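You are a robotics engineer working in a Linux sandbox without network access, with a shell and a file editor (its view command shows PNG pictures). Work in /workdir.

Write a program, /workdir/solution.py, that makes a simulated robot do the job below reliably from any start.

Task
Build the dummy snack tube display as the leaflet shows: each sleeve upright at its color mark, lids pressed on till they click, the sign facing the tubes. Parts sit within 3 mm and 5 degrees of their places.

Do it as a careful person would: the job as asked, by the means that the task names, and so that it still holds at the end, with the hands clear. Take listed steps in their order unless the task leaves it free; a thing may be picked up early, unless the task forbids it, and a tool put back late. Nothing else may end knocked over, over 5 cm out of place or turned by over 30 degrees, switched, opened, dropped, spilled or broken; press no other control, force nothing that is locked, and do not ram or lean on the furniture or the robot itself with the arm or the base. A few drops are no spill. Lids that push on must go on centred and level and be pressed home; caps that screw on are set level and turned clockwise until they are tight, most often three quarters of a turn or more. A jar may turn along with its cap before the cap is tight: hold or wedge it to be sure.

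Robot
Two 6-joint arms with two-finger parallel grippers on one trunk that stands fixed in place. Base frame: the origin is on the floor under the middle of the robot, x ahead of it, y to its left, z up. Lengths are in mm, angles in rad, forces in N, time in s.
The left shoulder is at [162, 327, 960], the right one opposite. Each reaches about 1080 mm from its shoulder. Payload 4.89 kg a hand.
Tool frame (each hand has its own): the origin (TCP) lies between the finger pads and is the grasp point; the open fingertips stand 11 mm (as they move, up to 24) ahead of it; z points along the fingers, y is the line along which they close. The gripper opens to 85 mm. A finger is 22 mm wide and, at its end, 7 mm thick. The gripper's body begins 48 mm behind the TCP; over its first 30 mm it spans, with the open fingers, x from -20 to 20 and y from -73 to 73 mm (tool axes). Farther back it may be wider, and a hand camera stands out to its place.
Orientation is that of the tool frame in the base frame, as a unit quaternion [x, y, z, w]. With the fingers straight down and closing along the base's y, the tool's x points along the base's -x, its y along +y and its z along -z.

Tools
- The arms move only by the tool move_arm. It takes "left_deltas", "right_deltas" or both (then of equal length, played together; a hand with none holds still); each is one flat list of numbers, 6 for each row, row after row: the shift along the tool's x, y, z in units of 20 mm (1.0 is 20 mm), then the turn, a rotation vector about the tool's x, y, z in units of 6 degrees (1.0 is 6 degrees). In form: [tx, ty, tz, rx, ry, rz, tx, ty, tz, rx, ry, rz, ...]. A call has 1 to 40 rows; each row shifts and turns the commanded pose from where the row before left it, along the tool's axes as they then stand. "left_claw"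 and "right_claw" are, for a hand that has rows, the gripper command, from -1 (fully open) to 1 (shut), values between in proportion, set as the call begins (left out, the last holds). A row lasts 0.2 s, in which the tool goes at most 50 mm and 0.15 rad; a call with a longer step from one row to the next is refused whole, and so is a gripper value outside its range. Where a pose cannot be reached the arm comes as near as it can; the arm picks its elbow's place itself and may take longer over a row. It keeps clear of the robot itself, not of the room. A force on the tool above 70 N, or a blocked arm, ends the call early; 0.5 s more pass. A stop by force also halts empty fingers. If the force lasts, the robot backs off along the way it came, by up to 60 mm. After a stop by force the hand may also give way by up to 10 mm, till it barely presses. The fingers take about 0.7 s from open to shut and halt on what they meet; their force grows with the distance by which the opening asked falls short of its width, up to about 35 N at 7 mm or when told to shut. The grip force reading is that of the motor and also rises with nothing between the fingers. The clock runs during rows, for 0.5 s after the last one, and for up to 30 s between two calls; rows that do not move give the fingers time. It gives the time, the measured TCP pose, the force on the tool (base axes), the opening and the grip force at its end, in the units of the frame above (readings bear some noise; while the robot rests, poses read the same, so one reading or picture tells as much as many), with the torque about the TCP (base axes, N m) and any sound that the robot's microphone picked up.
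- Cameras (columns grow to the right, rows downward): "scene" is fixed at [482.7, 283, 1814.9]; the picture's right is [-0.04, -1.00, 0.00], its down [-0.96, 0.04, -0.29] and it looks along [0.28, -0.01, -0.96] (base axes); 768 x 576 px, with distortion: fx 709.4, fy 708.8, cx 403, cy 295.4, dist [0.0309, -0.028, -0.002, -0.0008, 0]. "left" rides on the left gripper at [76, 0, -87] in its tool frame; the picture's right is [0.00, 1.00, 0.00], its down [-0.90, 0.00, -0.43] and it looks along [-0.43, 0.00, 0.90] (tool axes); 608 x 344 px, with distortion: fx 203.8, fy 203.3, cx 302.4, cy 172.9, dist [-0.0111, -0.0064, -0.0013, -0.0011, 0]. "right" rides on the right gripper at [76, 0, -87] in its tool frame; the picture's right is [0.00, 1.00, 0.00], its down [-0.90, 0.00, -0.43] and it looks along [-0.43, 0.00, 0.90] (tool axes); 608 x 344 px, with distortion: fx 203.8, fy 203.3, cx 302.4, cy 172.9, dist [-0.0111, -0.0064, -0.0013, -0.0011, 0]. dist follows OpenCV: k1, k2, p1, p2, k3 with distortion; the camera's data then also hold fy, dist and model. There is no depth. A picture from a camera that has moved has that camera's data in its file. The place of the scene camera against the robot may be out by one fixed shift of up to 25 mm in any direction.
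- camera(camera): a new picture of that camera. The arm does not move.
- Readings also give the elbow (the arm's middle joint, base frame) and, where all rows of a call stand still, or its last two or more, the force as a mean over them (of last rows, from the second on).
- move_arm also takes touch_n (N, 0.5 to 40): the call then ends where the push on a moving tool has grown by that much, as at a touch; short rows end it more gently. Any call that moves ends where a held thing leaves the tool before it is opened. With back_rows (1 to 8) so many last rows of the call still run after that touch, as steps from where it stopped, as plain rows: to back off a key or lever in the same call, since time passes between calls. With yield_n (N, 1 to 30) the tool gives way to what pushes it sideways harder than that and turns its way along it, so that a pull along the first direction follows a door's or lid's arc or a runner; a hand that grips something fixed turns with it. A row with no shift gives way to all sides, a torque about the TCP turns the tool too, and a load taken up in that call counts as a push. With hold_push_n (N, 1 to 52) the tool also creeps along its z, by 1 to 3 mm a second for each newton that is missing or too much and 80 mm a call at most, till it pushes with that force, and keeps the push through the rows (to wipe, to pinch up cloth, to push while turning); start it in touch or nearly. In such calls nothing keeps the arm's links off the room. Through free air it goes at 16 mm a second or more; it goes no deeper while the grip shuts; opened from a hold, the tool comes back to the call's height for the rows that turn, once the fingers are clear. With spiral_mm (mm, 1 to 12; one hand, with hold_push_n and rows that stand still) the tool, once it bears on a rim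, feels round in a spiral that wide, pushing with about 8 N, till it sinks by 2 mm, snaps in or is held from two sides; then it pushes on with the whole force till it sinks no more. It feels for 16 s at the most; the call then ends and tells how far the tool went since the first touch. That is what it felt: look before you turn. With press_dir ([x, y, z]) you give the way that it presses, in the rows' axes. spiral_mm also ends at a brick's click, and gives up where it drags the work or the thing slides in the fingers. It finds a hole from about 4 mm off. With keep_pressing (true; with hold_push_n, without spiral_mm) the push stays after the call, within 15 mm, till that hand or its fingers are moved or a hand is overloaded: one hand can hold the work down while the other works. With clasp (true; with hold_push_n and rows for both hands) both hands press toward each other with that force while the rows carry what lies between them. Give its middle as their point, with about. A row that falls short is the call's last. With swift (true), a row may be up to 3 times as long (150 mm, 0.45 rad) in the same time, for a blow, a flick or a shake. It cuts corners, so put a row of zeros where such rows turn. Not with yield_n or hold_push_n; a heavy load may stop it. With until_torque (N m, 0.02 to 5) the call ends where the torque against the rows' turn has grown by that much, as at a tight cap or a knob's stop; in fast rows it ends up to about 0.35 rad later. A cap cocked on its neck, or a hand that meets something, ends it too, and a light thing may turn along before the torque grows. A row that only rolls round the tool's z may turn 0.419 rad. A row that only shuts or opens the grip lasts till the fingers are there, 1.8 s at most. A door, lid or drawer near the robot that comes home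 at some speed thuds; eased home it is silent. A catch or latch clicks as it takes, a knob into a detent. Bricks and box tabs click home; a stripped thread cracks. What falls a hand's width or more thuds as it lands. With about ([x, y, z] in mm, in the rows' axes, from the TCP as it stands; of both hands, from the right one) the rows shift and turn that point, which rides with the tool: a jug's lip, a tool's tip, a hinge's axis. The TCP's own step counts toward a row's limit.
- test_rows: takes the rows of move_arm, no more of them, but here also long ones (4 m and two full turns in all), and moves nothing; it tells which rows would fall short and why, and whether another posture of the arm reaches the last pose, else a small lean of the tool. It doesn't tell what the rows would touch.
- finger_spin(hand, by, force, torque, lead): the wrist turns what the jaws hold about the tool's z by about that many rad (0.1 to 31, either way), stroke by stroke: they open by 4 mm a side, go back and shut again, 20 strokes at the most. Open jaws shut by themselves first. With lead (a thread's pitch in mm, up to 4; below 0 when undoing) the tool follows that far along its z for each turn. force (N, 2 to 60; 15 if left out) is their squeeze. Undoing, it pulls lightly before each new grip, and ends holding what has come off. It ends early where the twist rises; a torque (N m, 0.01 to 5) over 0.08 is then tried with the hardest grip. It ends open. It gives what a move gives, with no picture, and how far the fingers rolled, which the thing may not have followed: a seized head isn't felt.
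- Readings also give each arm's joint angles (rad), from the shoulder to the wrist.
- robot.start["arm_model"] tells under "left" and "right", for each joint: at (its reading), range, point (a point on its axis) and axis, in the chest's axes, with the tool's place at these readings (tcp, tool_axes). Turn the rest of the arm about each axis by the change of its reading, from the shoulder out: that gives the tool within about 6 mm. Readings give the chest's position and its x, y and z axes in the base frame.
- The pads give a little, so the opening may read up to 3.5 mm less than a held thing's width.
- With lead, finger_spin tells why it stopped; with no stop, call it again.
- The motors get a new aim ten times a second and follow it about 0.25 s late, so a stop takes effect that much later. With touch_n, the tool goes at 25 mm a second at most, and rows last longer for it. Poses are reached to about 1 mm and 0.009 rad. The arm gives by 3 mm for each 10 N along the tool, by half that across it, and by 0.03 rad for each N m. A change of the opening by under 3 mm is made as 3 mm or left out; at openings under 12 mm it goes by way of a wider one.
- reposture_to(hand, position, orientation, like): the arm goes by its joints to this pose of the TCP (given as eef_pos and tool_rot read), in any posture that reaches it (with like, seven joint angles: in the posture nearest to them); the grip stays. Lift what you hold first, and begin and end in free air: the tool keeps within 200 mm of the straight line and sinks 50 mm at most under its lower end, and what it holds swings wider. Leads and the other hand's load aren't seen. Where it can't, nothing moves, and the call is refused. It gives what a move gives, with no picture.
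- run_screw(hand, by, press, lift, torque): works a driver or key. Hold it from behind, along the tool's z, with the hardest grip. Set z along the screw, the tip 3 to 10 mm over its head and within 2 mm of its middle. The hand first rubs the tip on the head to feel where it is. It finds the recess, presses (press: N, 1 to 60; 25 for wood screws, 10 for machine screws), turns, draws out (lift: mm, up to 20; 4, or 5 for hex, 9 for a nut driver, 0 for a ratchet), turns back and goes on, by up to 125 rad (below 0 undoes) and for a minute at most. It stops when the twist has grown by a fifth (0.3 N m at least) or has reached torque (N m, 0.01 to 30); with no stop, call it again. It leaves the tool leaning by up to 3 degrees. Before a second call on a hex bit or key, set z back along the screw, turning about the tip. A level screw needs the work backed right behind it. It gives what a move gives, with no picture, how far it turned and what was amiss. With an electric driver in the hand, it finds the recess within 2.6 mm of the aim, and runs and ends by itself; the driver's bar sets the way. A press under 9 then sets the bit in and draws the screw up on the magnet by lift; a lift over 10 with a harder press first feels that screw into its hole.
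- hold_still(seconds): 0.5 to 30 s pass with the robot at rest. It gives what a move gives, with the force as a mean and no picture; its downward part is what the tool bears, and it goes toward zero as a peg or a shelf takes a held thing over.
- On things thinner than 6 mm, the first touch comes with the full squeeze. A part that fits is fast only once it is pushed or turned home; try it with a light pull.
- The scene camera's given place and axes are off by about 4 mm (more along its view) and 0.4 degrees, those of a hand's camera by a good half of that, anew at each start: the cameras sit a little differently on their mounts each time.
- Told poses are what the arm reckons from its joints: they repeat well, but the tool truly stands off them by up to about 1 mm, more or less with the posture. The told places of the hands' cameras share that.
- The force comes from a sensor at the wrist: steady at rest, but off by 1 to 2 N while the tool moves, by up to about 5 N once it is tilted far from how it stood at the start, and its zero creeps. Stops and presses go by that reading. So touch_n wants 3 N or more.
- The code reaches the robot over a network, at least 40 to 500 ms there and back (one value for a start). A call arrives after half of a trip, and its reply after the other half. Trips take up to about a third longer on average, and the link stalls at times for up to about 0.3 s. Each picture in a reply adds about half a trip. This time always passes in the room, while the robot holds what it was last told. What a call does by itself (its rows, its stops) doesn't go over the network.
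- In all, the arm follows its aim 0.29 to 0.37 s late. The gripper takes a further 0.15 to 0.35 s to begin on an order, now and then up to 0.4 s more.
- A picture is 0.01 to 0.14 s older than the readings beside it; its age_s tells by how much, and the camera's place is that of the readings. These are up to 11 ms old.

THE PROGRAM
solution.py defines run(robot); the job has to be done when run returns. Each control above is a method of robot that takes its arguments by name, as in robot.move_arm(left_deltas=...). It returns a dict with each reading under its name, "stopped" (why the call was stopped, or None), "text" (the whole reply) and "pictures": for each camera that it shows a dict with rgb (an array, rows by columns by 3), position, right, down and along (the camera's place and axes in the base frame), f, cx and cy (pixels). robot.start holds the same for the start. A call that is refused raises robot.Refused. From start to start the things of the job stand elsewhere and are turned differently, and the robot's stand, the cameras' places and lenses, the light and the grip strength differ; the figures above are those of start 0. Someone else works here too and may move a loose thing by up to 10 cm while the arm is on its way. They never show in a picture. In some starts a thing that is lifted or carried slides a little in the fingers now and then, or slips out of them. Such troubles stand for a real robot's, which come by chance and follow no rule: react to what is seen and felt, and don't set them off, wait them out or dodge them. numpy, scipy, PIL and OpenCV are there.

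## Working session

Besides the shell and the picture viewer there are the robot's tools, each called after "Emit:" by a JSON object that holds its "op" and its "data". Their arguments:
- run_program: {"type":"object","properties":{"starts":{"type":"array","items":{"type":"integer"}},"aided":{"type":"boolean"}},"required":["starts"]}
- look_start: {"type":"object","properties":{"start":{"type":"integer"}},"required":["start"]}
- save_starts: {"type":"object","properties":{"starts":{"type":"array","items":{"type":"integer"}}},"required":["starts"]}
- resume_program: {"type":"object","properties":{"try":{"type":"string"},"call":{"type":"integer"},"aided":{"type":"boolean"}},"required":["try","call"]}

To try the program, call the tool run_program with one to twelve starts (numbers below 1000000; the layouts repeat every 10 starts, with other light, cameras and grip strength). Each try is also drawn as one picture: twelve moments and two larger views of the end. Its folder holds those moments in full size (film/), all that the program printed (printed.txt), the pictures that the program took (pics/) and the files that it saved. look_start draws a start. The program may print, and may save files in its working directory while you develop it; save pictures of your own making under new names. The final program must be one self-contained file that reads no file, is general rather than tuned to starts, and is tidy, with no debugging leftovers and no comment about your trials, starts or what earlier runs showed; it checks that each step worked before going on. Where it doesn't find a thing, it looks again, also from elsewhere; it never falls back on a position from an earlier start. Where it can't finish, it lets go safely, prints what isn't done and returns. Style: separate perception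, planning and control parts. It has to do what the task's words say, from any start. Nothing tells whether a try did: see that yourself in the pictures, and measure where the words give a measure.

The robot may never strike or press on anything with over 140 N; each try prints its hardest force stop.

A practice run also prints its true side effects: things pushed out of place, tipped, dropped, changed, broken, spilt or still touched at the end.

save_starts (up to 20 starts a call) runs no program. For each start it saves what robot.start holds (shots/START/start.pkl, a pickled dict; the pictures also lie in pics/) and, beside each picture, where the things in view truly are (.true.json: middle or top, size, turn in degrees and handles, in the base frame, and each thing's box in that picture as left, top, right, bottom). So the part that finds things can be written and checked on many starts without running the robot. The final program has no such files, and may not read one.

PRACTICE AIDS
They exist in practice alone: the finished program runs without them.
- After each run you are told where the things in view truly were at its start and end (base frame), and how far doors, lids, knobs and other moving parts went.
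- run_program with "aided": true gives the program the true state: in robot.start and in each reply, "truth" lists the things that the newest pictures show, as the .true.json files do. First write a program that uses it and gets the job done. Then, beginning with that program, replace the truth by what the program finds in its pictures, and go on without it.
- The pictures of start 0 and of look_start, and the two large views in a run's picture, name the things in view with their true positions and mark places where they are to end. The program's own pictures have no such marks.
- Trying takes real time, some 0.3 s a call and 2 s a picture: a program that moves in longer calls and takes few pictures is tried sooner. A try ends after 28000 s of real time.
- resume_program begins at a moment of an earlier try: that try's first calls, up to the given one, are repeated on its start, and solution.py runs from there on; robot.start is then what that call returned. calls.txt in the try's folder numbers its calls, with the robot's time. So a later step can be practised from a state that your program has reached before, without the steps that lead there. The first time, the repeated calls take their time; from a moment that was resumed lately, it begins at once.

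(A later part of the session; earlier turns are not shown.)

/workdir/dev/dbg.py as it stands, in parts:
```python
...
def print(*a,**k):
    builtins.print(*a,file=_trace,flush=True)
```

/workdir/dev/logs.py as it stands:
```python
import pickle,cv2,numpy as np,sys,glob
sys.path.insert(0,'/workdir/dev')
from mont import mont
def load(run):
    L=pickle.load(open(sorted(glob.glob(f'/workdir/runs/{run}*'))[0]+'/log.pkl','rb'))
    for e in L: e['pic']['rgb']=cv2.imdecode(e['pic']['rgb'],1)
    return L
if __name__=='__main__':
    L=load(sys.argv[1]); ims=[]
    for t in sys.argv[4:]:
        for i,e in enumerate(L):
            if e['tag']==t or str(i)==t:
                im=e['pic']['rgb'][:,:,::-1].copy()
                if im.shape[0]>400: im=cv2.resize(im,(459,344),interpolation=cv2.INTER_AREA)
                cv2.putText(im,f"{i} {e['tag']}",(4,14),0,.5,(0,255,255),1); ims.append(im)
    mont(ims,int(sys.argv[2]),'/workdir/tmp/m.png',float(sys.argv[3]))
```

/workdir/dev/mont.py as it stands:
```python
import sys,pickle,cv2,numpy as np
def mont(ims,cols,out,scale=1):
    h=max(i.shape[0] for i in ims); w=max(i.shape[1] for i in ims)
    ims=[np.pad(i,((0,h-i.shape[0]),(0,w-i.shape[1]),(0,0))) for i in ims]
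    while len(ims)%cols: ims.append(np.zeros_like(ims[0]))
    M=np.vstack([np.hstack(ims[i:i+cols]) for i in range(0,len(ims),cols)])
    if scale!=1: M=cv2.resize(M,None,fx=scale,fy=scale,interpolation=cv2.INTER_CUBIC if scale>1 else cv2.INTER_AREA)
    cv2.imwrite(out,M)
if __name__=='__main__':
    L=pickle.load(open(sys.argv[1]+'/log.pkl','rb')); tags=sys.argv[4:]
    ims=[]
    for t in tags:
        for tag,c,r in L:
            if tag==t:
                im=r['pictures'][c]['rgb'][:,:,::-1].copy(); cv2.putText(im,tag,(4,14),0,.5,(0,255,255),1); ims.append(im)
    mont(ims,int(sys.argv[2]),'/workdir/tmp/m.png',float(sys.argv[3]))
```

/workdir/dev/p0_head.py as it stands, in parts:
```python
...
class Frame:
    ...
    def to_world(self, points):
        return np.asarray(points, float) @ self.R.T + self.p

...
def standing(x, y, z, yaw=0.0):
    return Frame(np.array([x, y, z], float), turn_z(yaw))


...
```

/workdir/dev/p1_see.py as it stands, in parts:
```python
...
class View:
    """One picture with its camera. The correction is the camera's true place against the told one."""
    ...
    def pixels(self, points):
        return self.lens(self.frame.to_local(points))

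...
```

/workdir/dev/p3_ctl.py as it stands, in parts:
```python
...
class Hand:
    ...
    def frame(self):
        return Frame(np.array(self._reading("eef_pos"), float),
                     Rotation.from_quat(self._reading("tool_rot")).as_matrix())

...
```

View /workdir/tmp/m.png

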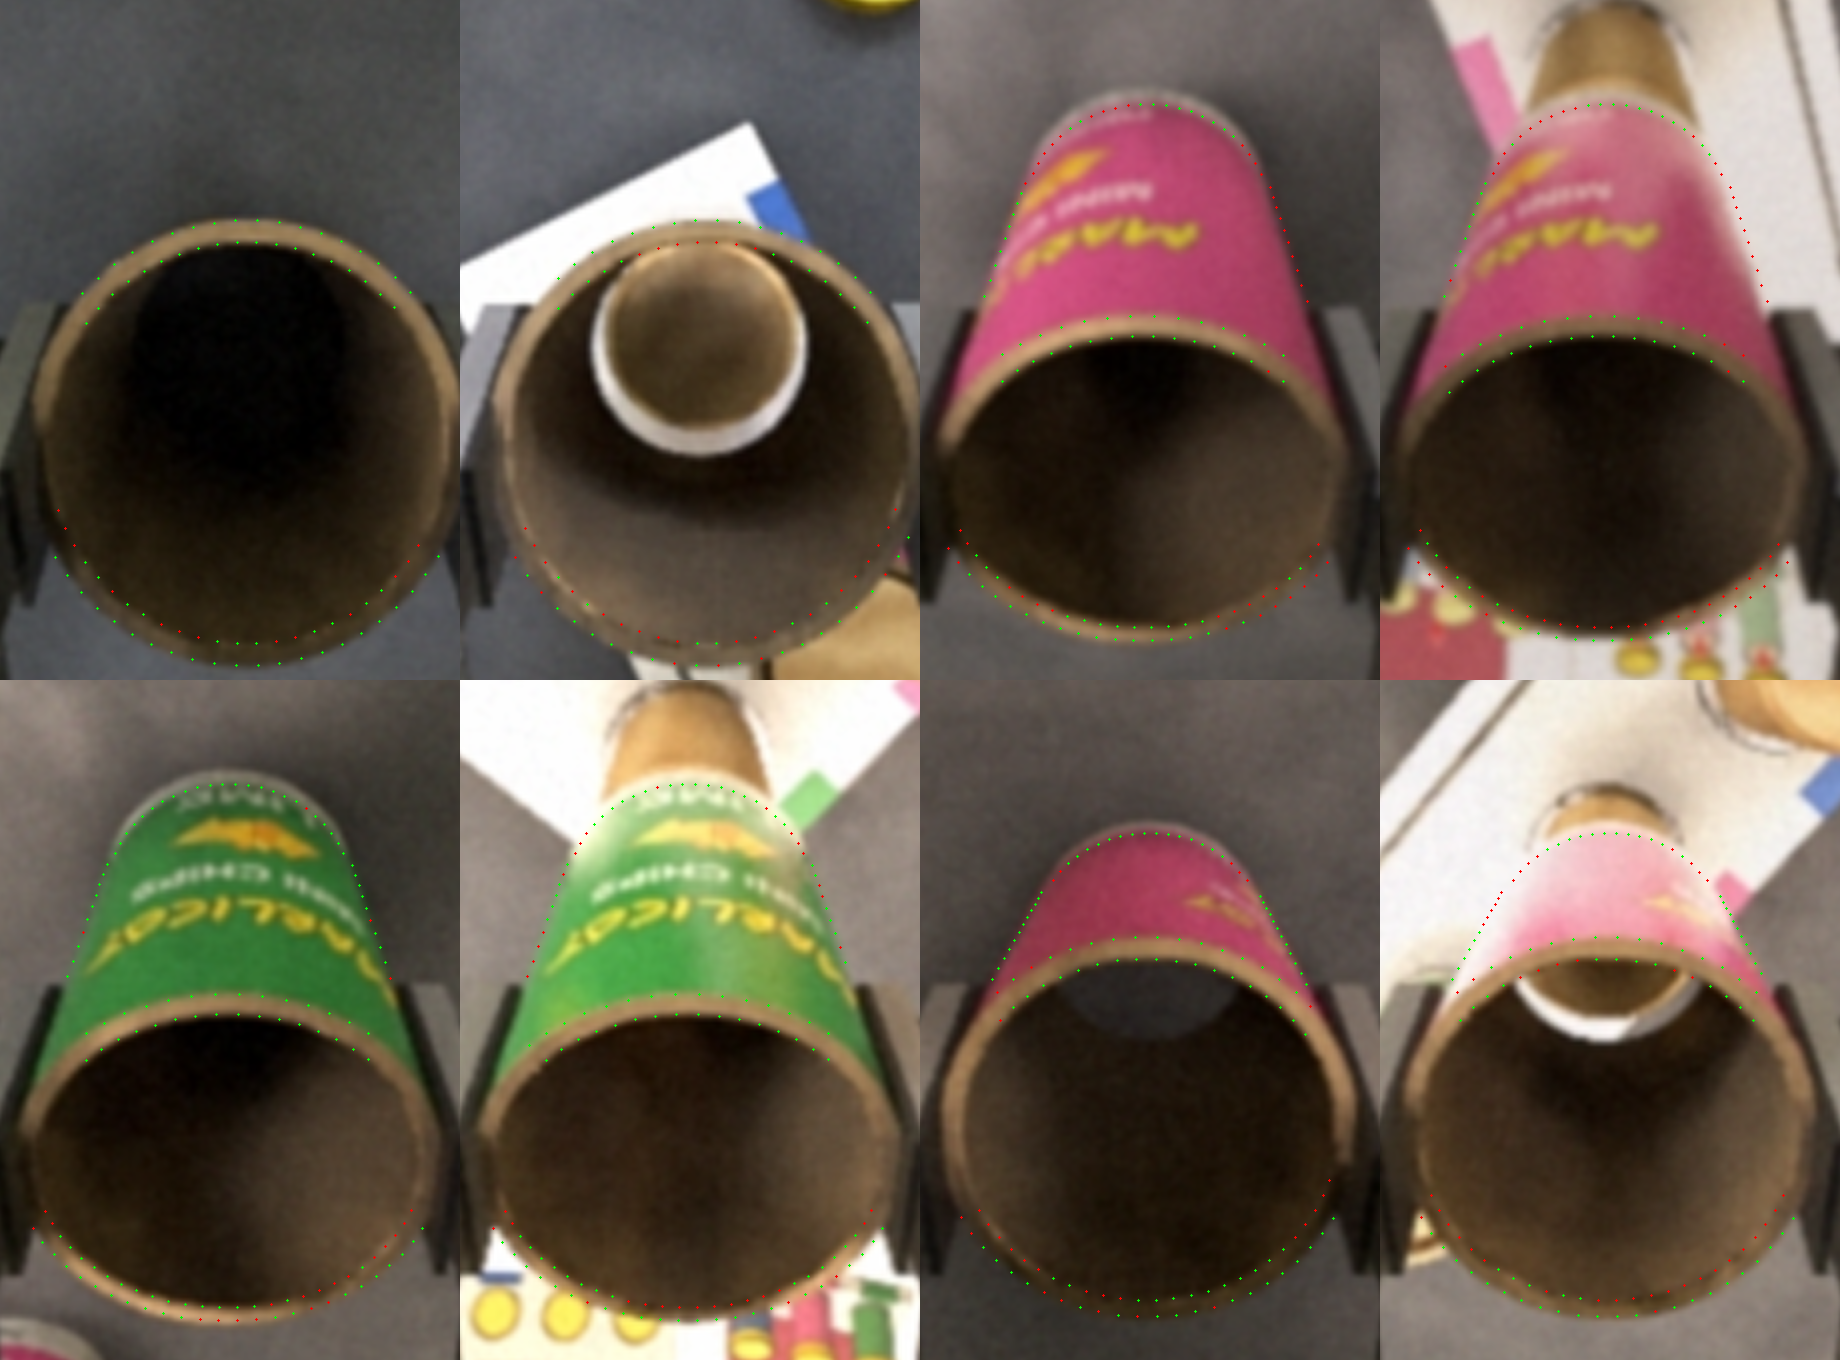

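```bash
cd /workdir; cat > /tmp/a.py <<'E'
exec(open('/workdir/dev/lib.py').read())
L=load('007_start0'); print([(i,e['tag']) for i,e in enumerate(L)])
for e in L:
    for t in e['truth']:
        if t['name'] in('leaflet','sign rest','display sign') : print(e['tag'],{k:t[k] for k in t if k!='box'})
    if e['tag']=='sign_over': break
seen=set()
for s in range(20):
  for c in ('scene','left','right'):
    for t in json.load(open(f'shots/{s}/pics/000_{c}.true.json'))['things']:
        if t['name'] in('leaflet','sign rest') and (s%10,t['name']) not in seen:
            seen.add((s%10,t['name'])); sg=[u for u in json.load(open(f'shots/{s}/pics/000_scene.true.json'))['things'] if u['name']=='display sign']
            print(s,t['name'],t['centre'],t['size'],t['yaw'],t['tilt'],[(u['centre'],u['yaw'],u['tilt']) for u in sg])
E
python /tmp/a.py | cut -c1-220 | uniq | head -50; python dev/logs.py 007_start0 3 1 sign sign_over sign_around sign_grip sign_lift sign_slot sign_slot2 sign_touch sign_done
```

```text
[(0, 'stage'), (1, 'pick_lid'), (2, 'around_lid'), (3, 'grip_lid'), (4, 'lift_lid'), (5, 'over_lid'), (6, 'touch_lid'), (7, 'after_lid'), (8, 'pressed'), (9, 'pick_lid'), (10, 'around_lid'), (11, 'grip_lid'), (12, 'lift_
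stage {'name': 'display sign', 'centre': [830.0, -108.0, 835.0], 'size': [200.0, 3.0, 180.0], 'yaw': -162.0, 'tilt': 2, 'foot_top_z': [745.0, 925.0]}
pick_lid {'name': 'display sign', 'centre': [830.0, -108.0, 835.0], 'size': [200.0, 3.0, 180.0], 'yaw': -162.0, 'tilt': 2, 'foot_top_z': [745.0, 925.0]}
pick_lid {'name': 'sign rest', 'centre': [829.0, -105.0, 750.0], 'size': [56.0, 120.0, 21.0], 'yaw': -72.0, 'tilt': 0, 'foot_top_z': [740.0, 761.0]}
around_lid {'name': 'display sign', 'centre': [830.0, -108.0, 835.0], 'size': [200.0, 3.0, 180.0], 'yaw': -162.0, 'tilt': 2, 'foot_top_z': [745.0, 925.0]}
around_lid {'name': 'sign rest', 'centre': [829.0, -105.0, 750.0], 'size': [56.0, 120.0, 21.0], 'yaw': -72.0, 'tilt': 0, 'foot_top_z': [740.0, 761.0]}
grip_lid {'name': 'display sign', 'centre': [830.0, -108.0, 835.0], 'size': [200.0, 3.0, 180.0], 'yaw': -162.0, 'tilt': 2, 'foot_top_z': [745.0, 925.0]}
grip_lid {'name': 'sign rest', 'centre': [829.0, -105.0, 750.0], 'size': [56.0, 120.0, 21.0], 'yaw': -72.0, 'tilt': 0, 'foot_top_z': [740.0, 761.0]}
lift_lid {'name': 'display sign', 'centre': [830.0, -108.0, 835.0], 'size': [200.0, 3.0, 180.0], 'yaw': -162.0, 'tilt': 2, 'foot_top_z': [745.0, 925.0]}
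lift_lid {'name': 'sign rest', 'centre': [829.0, -105.0, 750.0], 'size': [56.0, 120.0, 21.0], 'yaw': -72.0, 'tilt': 0, 'foot_top_z': [740.0, 761.0]}
over_lid {'name': 'display sign', 'centre': [830.0, -108.0, 835.0], 'size': [200.0, 3.0, 180.0], 'yaw': -162.0, 'tilt': 2, 'foot_top_z': [745.0, 925.0]}
over_lid {'name': 'leaflet', 'centre': [1111.0, 369.0, 873.0], 'size': [420.0, 193.0, 265.0], 'yaw': -87.0, 'tilt': 0, 'foot_top_z': [740.0, 1005.0]}
touch_lid {'name': 'display sign', 'centre': [830.0, -108.0, 835.0], 'size': [200.0, 3.0, 180.0], 'yaw': -162.0, 'tilt': 2, 'foot_top_z': [745.0, 925.0]}
touch_lid {'name': 'leaflet', 'centre': [1111.0, 369.0, 873.0], 'size': [420.0, 193.0, 265.0], 'yaw': -87.0, 'tilt': 0, 'foot_top_z': [740.0, 1005.0]}
after_lid {'name': 'display sign', 'centre': [830.0, -108.0, 835.0], 'size': [200.0, 3.0, 180.0], 'yaw': -162.0, 'tilt': 2, 'foot_top_z': [745.0, 925.0]}
after_lid {'name': 'leaflet', 'centre': [1111.0, 369.0, 873.0], 'size': [420.0, 193.0, 265.0], 'yaw': -87.0, 'tilt': 0, 'foot_top_z': [740.0, 1005.0]}
pressed {'name': 'display sign', 'centre': [830.0, -108.0, 835.0], 'size': [200.0, 3.0, 180.0], 'yaw': -162.0, 'tilt': 2, 'foot_top_z': [745.0, 925.0]}
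pressed {'name': 'leaflet', 'centre': [1111.0, 369.0, 873.0], 'size': [420.0, 193.0, 265.0], 'yaw': -87.0, 'tilt': 0, 'foot_top_z': [740.0, 1005.0]}
pick_lid {'name': 'display sign', 'centre': [830.0, -108.0, 835.0], 'size': [200.0, 3.0, 180.0], 'yaw': -162.0, 'tilt': 2, 'foot_top_z': [745.0, 925.0]}
pick_lid {'name': 'sign rest', 'centre': [829.0, -105.0, 750.0], 'size': [56.0, 120.0, 21.0], 'yaw': -72.0, 'tilt': 0, 'foot_top_z': [740.0, 761.0]}
pick_lid {'name': 'leaflet', 'centre': [1111.0, 369.0, 873.0], 'size': [420.0, 193.0, 265.0], 'yaw': -87.0, 'tilt': 0, 'foot_top_z': [740.0, 1005.0]}
around_lid {'name': 'display sign', 'centre': [830.0, -108.0, 835.0], 'size': [200.0, 3.0, 180.0], 'yaw': -162.0, 'tilt': 2, 'foot_top_z': [745.0, 925.0]}
around_lid {'name': 'sign rest', 'centre': [829.0, -105.0, 750.0], 'size': [56.0, 120.0, 21.0], 'yaw': -72.0, 'tilt': 0, 'foot_top_z': [740.0, 761.0]}
around_lid {'name': 'leaflet', 'centre': [1111.0, 369.0, 873.0], 'size': [420.0, 193.0, 265.0], 'yaw': -87.0, 'tilt': 0, 'foot_top_z': [740.0, 1005.0]}
grip_lid {'name': 'display sign', 'centre': [830.0, -108.0, 835.0], 'size': [200.0, 3.0, 180.0], 'yaw': -162.0, 'tilt': 2, 'foot_top_z': [745.0, 925.0]}
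grip_lid {'name': 'sign rest', 'centre': [829.0, -105.0, 750.0], 'size': [56.0, 120.0, 21.0], 'yaw': -72.0, 'tilt': 0, 'foot_top_z': [740.0, 761.0]}
grip_lid {'name': 'leaflet', 'centre': [1111.0, 369.0, 873.0], 'size': [420.0, 193.0, 265.0], 'yaw': -87.0, 'tilt': 0, 'foot_top_z': [740.0, 1005.0]}
lift_lid {'name': 'display sign', 'centre': [830.0, -108.0, 835.0], 'size': [200.0, 3.0, 180.0], 'yaw': -162.0, 'tilt': 2, 'foot_top_z': [745.0, 925.0]}
lift_lid {'name': 'sign rest', 'centre': [829.0, -105.0, 750.0], 'size': [56.0, 120.0, 21.0], 'yaw': -72.0, 'tilt': 0, 'foot_top_z': [740.0, 761.0]}
lift_lid {'name': 'leaflet', 'centre': [1111.0, 369.0, 873.0], 'size': [420.0, 193.0, 265.0], 'yaw': -87.0, 'tilt': 0, 'foot_top_z': [740.0, 1005.0]}
over_lid {'name': 'display sign', 'centre': [830.0, -108.0, 835.0], 'size': [200.0, 3.0, 180.0], 'yaw': -162.0, 'tilt': 2, 'foot_top_z': [745.0, 925.0]}
over_lid {'name': 'leaflet', 'centre': [1111.0, 369.0, 873.0], 'size': [420.0, 193.0, 265.0], 'yaw': -87.0, 'tilt': 0, 'foot_top_z': [740.0, 1005.0]}
over_lid {'name': 'sign rest', 'centre': [829.0, -105.0, 750.0], 'size': [56.0, 120.0, 21.0], 'yaw': -72.0, 'tilt': 0, 'foot_top_z': [740.0, 761.0]}
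touch_lid {'name': 'display sign', 'centre': [830.0, -108.0, 835.0], 'size': [200.0, 3.0, 180.0], 'yaw': -162.0, 'tilt': 2, 'foot_top_z': [745.0, 925.0]}
touch_lid {'name': 'leaflet', 'centre': [1111.0, 369.0, 873.0], 'size': [420.0, 193.0, 265.0], 'yaw': -87.0, 'tilt': 0, 'foot_top_z': [740.0, 1005.0]}
touch_lid {'name': 'sign rest', 'centre': [829.0, -105.0, 750.0], 'size': [56.0, 120.0, 21.0], 'yaw': -72.0, 'tilt': 0, 'foot_top_z': [740.0, 761.0]}
after_lid {'name': 'display sign', 'centre': [830.0, -108.0, 835.0], 'size': [200.0, 3.0, 180.0], 'yaw': -162.0, 'tilt': 2, 'foot_top_z': [745.0, 925.0]}
after_lid {'name': 'leaflet', 'centre': [1111.0, 369.0, 873.0], 'size': [420.0, 193.0, 265.0], 'yaw': -87.0, 'tilt': 0, 'foot_top_z': [740.0, 1005.0]}
after_lid {'name': 'sign rest', 'centre': [829.0, -105.0, 750.0], 'size': [56.0, 120.0, 21.0], 'yaw': -72.0, 'tilt': 0, 'foot_top_z': [740.0, 761.0]}
pressed {'name': 'display sign', 'centre': [830.0, -108.0, 835.0], 'size': [200.0, 3.0, 180.0], 'yaw': -162.0, 'tilt': 2, 'foot_top_z': [745.0, 925.0]}
pressed {'name': 'leaflet', 'centre': [1111.0, 369.0, 873.0], 'size': [420.0, 193.0, 265.0], 'yaw': -87.0, 'tilt': 0, 'foot_top_z': [740.0, 1005.0]}
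pressed {'name': 'sign rest', 'centre': [829.0, -105.0, 750.0], 'size': [56.0, 120.0, 21.0], 'yaw': -72.0, 'tilt': 0, 'foot_top_z': [740.0, 761.0]}
pick_lid {'name': 'display sign', 'centre': [830.0, -108.0, 835.0], 'size': [200.0, 3.0, 180.0], 'yaw': -162.0, 'tilt': 2, 'foot_top_z': [745.0, 925.0]}
pick_lid {'name': 'sign rest', 'centre': [829.0, -105.0, 750.0], 'size': [56.0, 120.0, 21.0], 'yaw': -72.0, 'tilt': 0, 'foot_top_z': [740.0, 761.0]}
pick_lid {'name': 'leaflet', 'centre': [1111.0, 369.0, 873.0], 'size': [420.0, 193.0, 265.0], 'yaw': -87.0, 'tilt': 0, 'foot_top_z': [740.0, 1005.0]}
around_lid {'name': 'display sign', 'centre': [830.0, -108.0, 835.0], 'size': [200.0, 3.0, 180.0], 'yaw': -162.0, 'tilt': 2, 'foot_top_z': [745.0, 925.0]}
around_lid {'name': 'sign rest', 'centre': [829.0, -105.0, 750.0], 'size': [56.0, 120.0, 21.0], 'yaw': -72.0, 'tilt': 0, 'foot_top_z': [740.0, 761.0]}
around_lid {'name': 'leaflet', 'centre': [1111.0, 369.0, 873.0], 'size': [420.0, 193.0, 265.0], 'yaw': -87.0, 'tilt': 0, 'foot_top_z': [740.0, 1005.0]}
grip_lid {'name': 'display sign', 'centre': [830.0, -108.0, 835.0], 'size': [200.0, 3.0, 180.0], 'yaw': -162.0, 'tilt': 2, 'foot_top_z': [745.0, 925.0]}
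grip_lid {'name': 'sign rest', 'centre': [829.0, -105.0, 750.0], 'size': [56.0, 120.0, 21.0], 'yaw': -72.0, 'tilt': 0, 'foot_top_z': [740.0, 761.0]}
```

View /workdir/tmp/m.png

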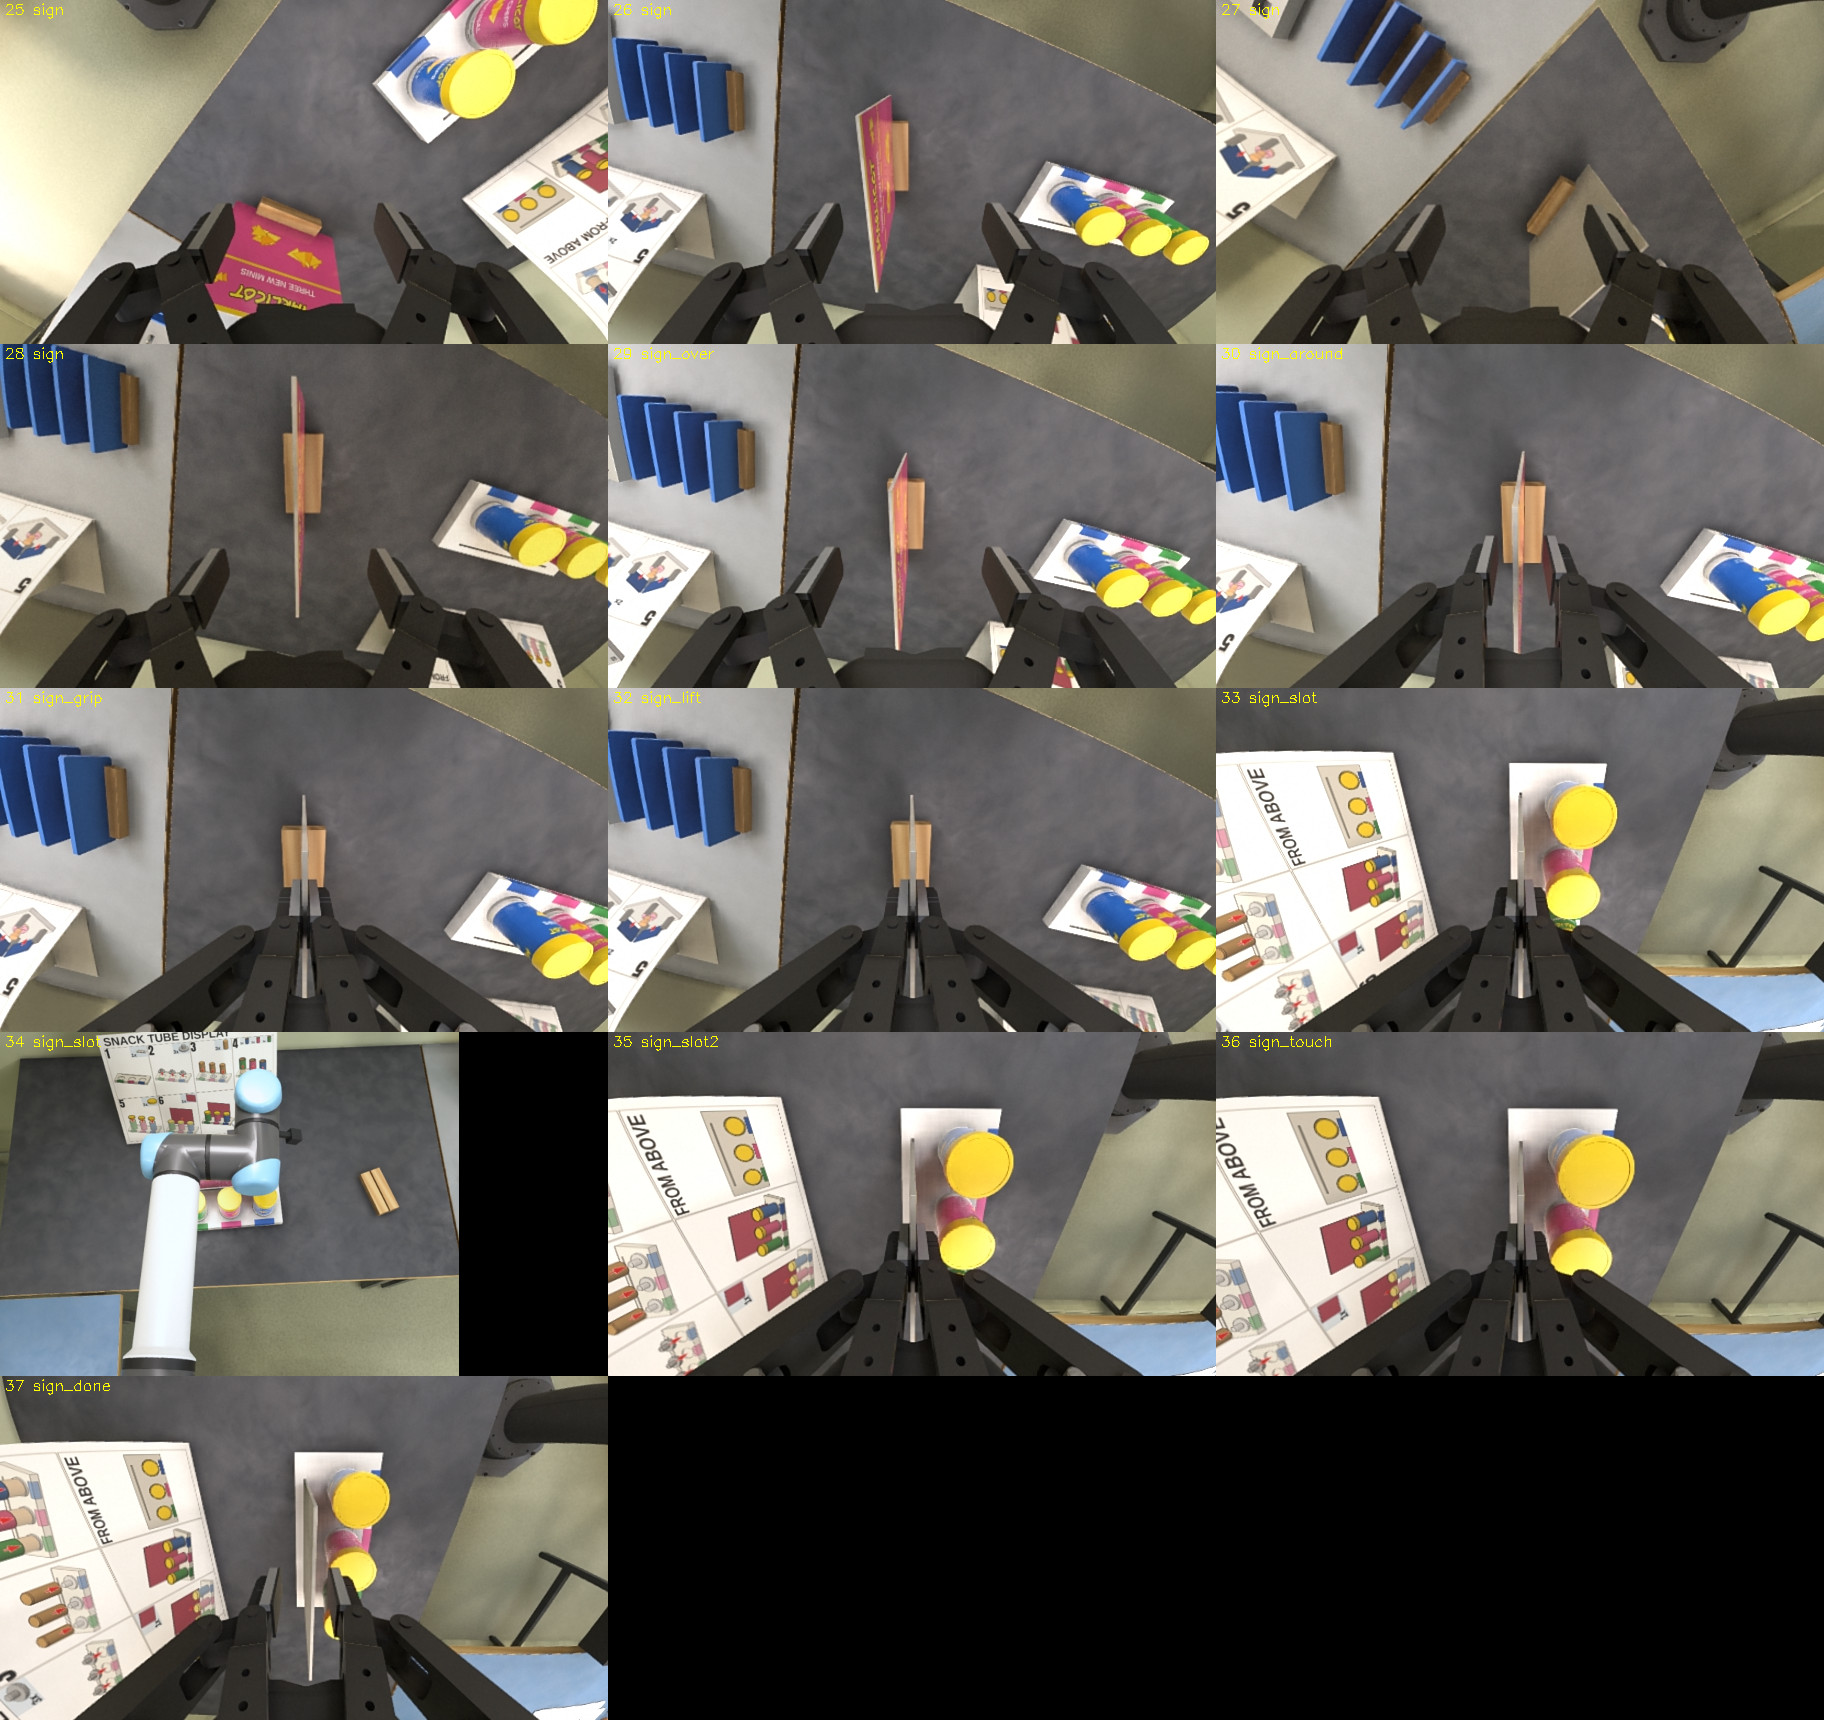

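```bash
cd /workdir
cat > /tmp/a.py <<'E'
exec(open('/workdir/dev/lib.py').read())
ims=[]
for s in (0,2,5):
    st=pickle.load(open(f'shots/{s}/start.pkl','rb')); v=View(st['pictures']['scene'])
    if s==0:
        im=v.rgb[:,:,::-1].astype(np.uint8).copy()
        F=standing(1111,369,740,math.radians(-87))
        for d,c in ((0,(0,0,255)),(96,(0,255,0))):
            P=F.to_world([[-210,-96,0],[210,-96,0],[210,d,265],[-210,d,265]]); cv2.polylines(im,[v.pixels(P).astype(np.int32)],True,c)
        ims.append(im)
L=load('007_start0')
for i in (33,26):
    v=View(L[i]['pic']); im=v.rgb[:,:,::-1].astype(np.uint8).copy()
    for d,c in ((0,(0,0,255)),(96,(0,255,0))):
        C=np.array([[-210,-96,0],[210,-96,0],[210,d,265],[-210,d,265],[-210,-96,0]],float); P=np.vstack([np.linspace(a,b,40) for a,b in zip(C,C[1:])])
        for p in v.pixels(F.to_world(P)): cv2.circle(im,tuple(np.clip(p,-999,999).astype(int)),1,c,-1)
    ims.append(im)
mont([ims[0],np.vstack(ims[1:])],2,'tmp/m.png')
E
python /tmp/a.py; grep -n "w2\.\|w3\." runs/007_start0/trace.txt | head -8 | cut -c1-150
```

```text
grep: runs/007_start0/trace.txt: No such file or directory
```

View /workdir/tmp/m.png

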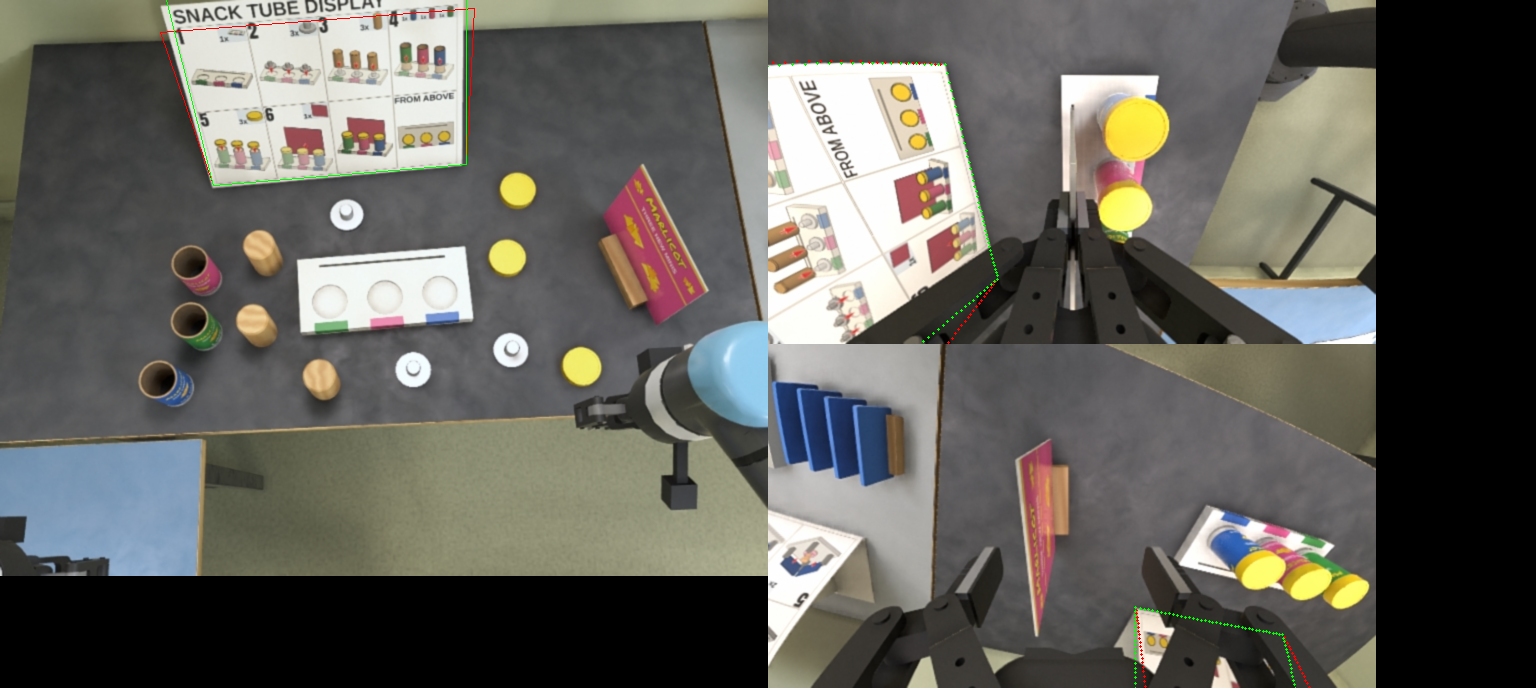

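```bash
cd /workdir; cat > /tmp/a.py <<'E'
exec(open('/workdir/dev/lib.py').read())
# leaflet dims from scene pictures, camera fixed by the true parts
from scipy.optimize import least_squares
for s in (2,4,5,6,7,11,12,14,15,16):
    st=pickle.load(open(f'shots/{s}/start.pkl','rb')); v=View(st['pictures']['scene']); T=json.load(open(f'shots/{s}/pics/000_scene.true.json'))['things']
    hsv=cv2.cvtColor(v.rgb/255,cv2.COLOR_RGB2HSV); m=((hsv[...,1]<.2)&(hsv[...,2]>.6)).astype(np.uint8)
    print(s,v.frame.p,[ (t['name'],t['centre'],t['yaw']) for t in T if 'leaf' in t['name']])
    if s in(5,7): cv2.imwrite(f'tmp/l{s}.png',cv2.resize(v.rgb[:240,150:630,::-1],None,fx=2,fy=2,interpolation=cv2.INTER_CUBIC))
E
python /tmp/a.py >/dev/null; python -c "
import sys;sys.path.insert(0,'dev');from mont import mont;import cv2
mont([cv2.imread(f'tmp/l{k}.png') for k in (5,7)],2,'tmp/m.png')"
```

```text
[ WARN:0@0.451] global loadsave.cpp:1063 imwrite_ Unsupported depth image for selected encoder is fallbacked to CV_8U.
```

View /workdir/tmp/m.png

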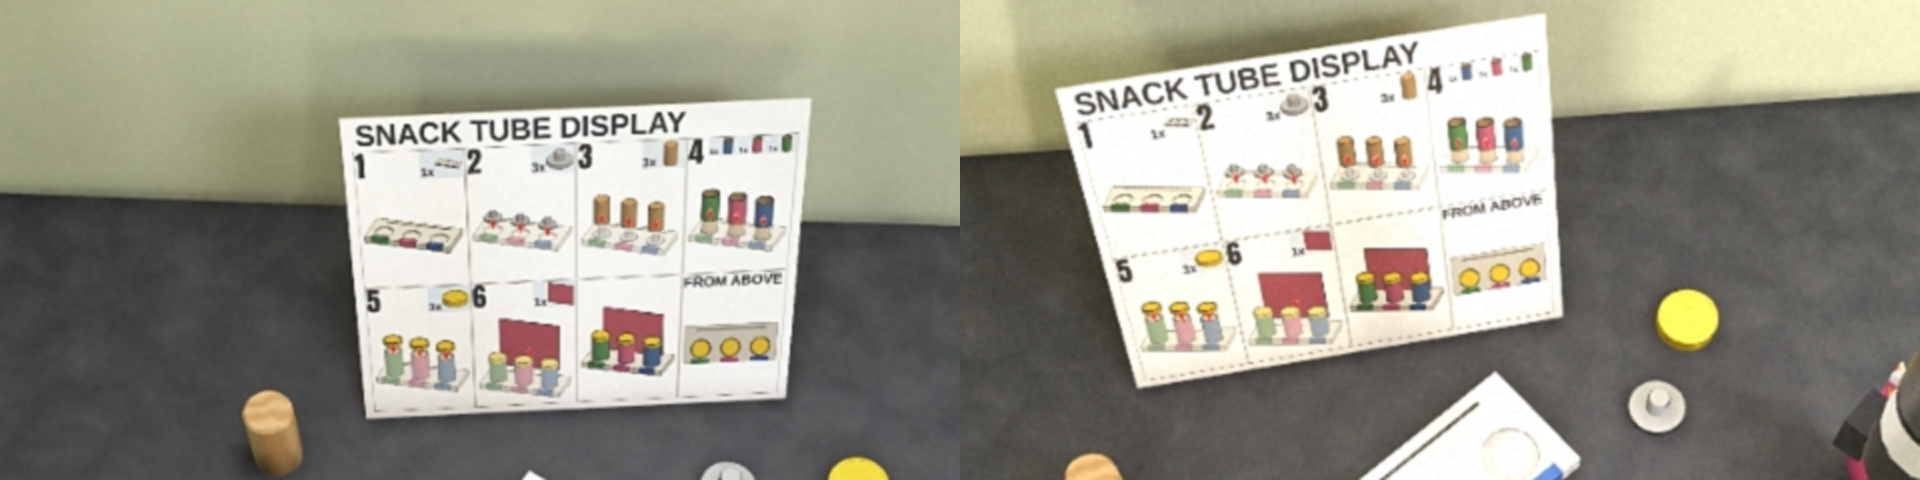

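```bash
cd /workdir; cat > /tmp/a.py <<'E'
exec(open('/workdir/dev/lib.py').read())
from scipy.optimize import least_squares
for s,px in ((5,[(367,418),(786,398),(811,98),(339,118)]),(7,[(1138-960,388),(1563-960,317),(1545-960,14),(1056-960,89)])):
    st=pickle.load(open(f'shots/{s}/start.pkl','rb')); v=View(st['pictures']['scene']); px=np.array(px)/2+[150,0]
    def f(x): return (v.pixels(standing(x[0],x[1],740,x[2]).to_world([[-x[3],0,0],[x[3],0,0],[x[3],x[4],x[5]],[-x[3],x[4],x[5]]]))-px).ravel()
    r=least_squares(f,[1000,300,-1.57,210,150,265]); print(r.x,r.fun)
E
python /tmp/a.py; grep -n "w2\.\|w3\." runs/007_start0/printed.txt | head -8 | cut -c1-150
```

```text
[1034.65  272.46   -1.47  207.33  151.73  254.76] [-0.25 -0.   -0.07  0.02  0.06 -0.15  0.23  0.14]
[1014.43 -522.19   -2.25  209.18  151.32  257.67] [ 0.09 -0.13  0.11  0.1  -0.08 -0.02 -0.09  0.05]
109:   . 530.9 l n3 {'left_claw': 1.0} p[ 773.9 -126.4  918.7] e[0.96 0.14 1.7 ] r[-6. -1.  1.] F[ 0.1 -0.7  0.7] T[0.09 0.07 0.01] w2.9 g29.6  
110:   . 533.2 l n10 {} p[ 772.1 -125.1  948. ] e[-0.84  1.44 -9.  ] r[-9. -6.  1.] F[ 0.7 -0.7 -0.7] T[ 0.07  0.12 -0.03] w2.9 g29.8  ['left hand out
115:   . 537.5 l n17 {} p[855.7 235.8 951.5] e[-0.43  0.28  0.  ] r[ 3. -1.  2.] F[ 0.2 -0.9 -0.4] T[ 0.06  0.04 -0.01] w2.9 g29.9  
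117:   . 539.0 l n2 {} p[856.  234.4 942.1] e[-0.56 -0.32  0.6 ] r[ 3. -1.  2.] F[-0.1 -1.   0. ] T[0.09 0.   0.01] w2.9 g29.5  
118:   . 542.4 l n15 {'touch_n': 4} p[856.2 234.7 919.9] e[-0.36 -0.02  8.4 ] r[ 2. -2. -0.] F[-0.5 -0.5  0.8] T[ 0.06  0.17 -0.03] w2.9 g29.9 TOUCH 
```

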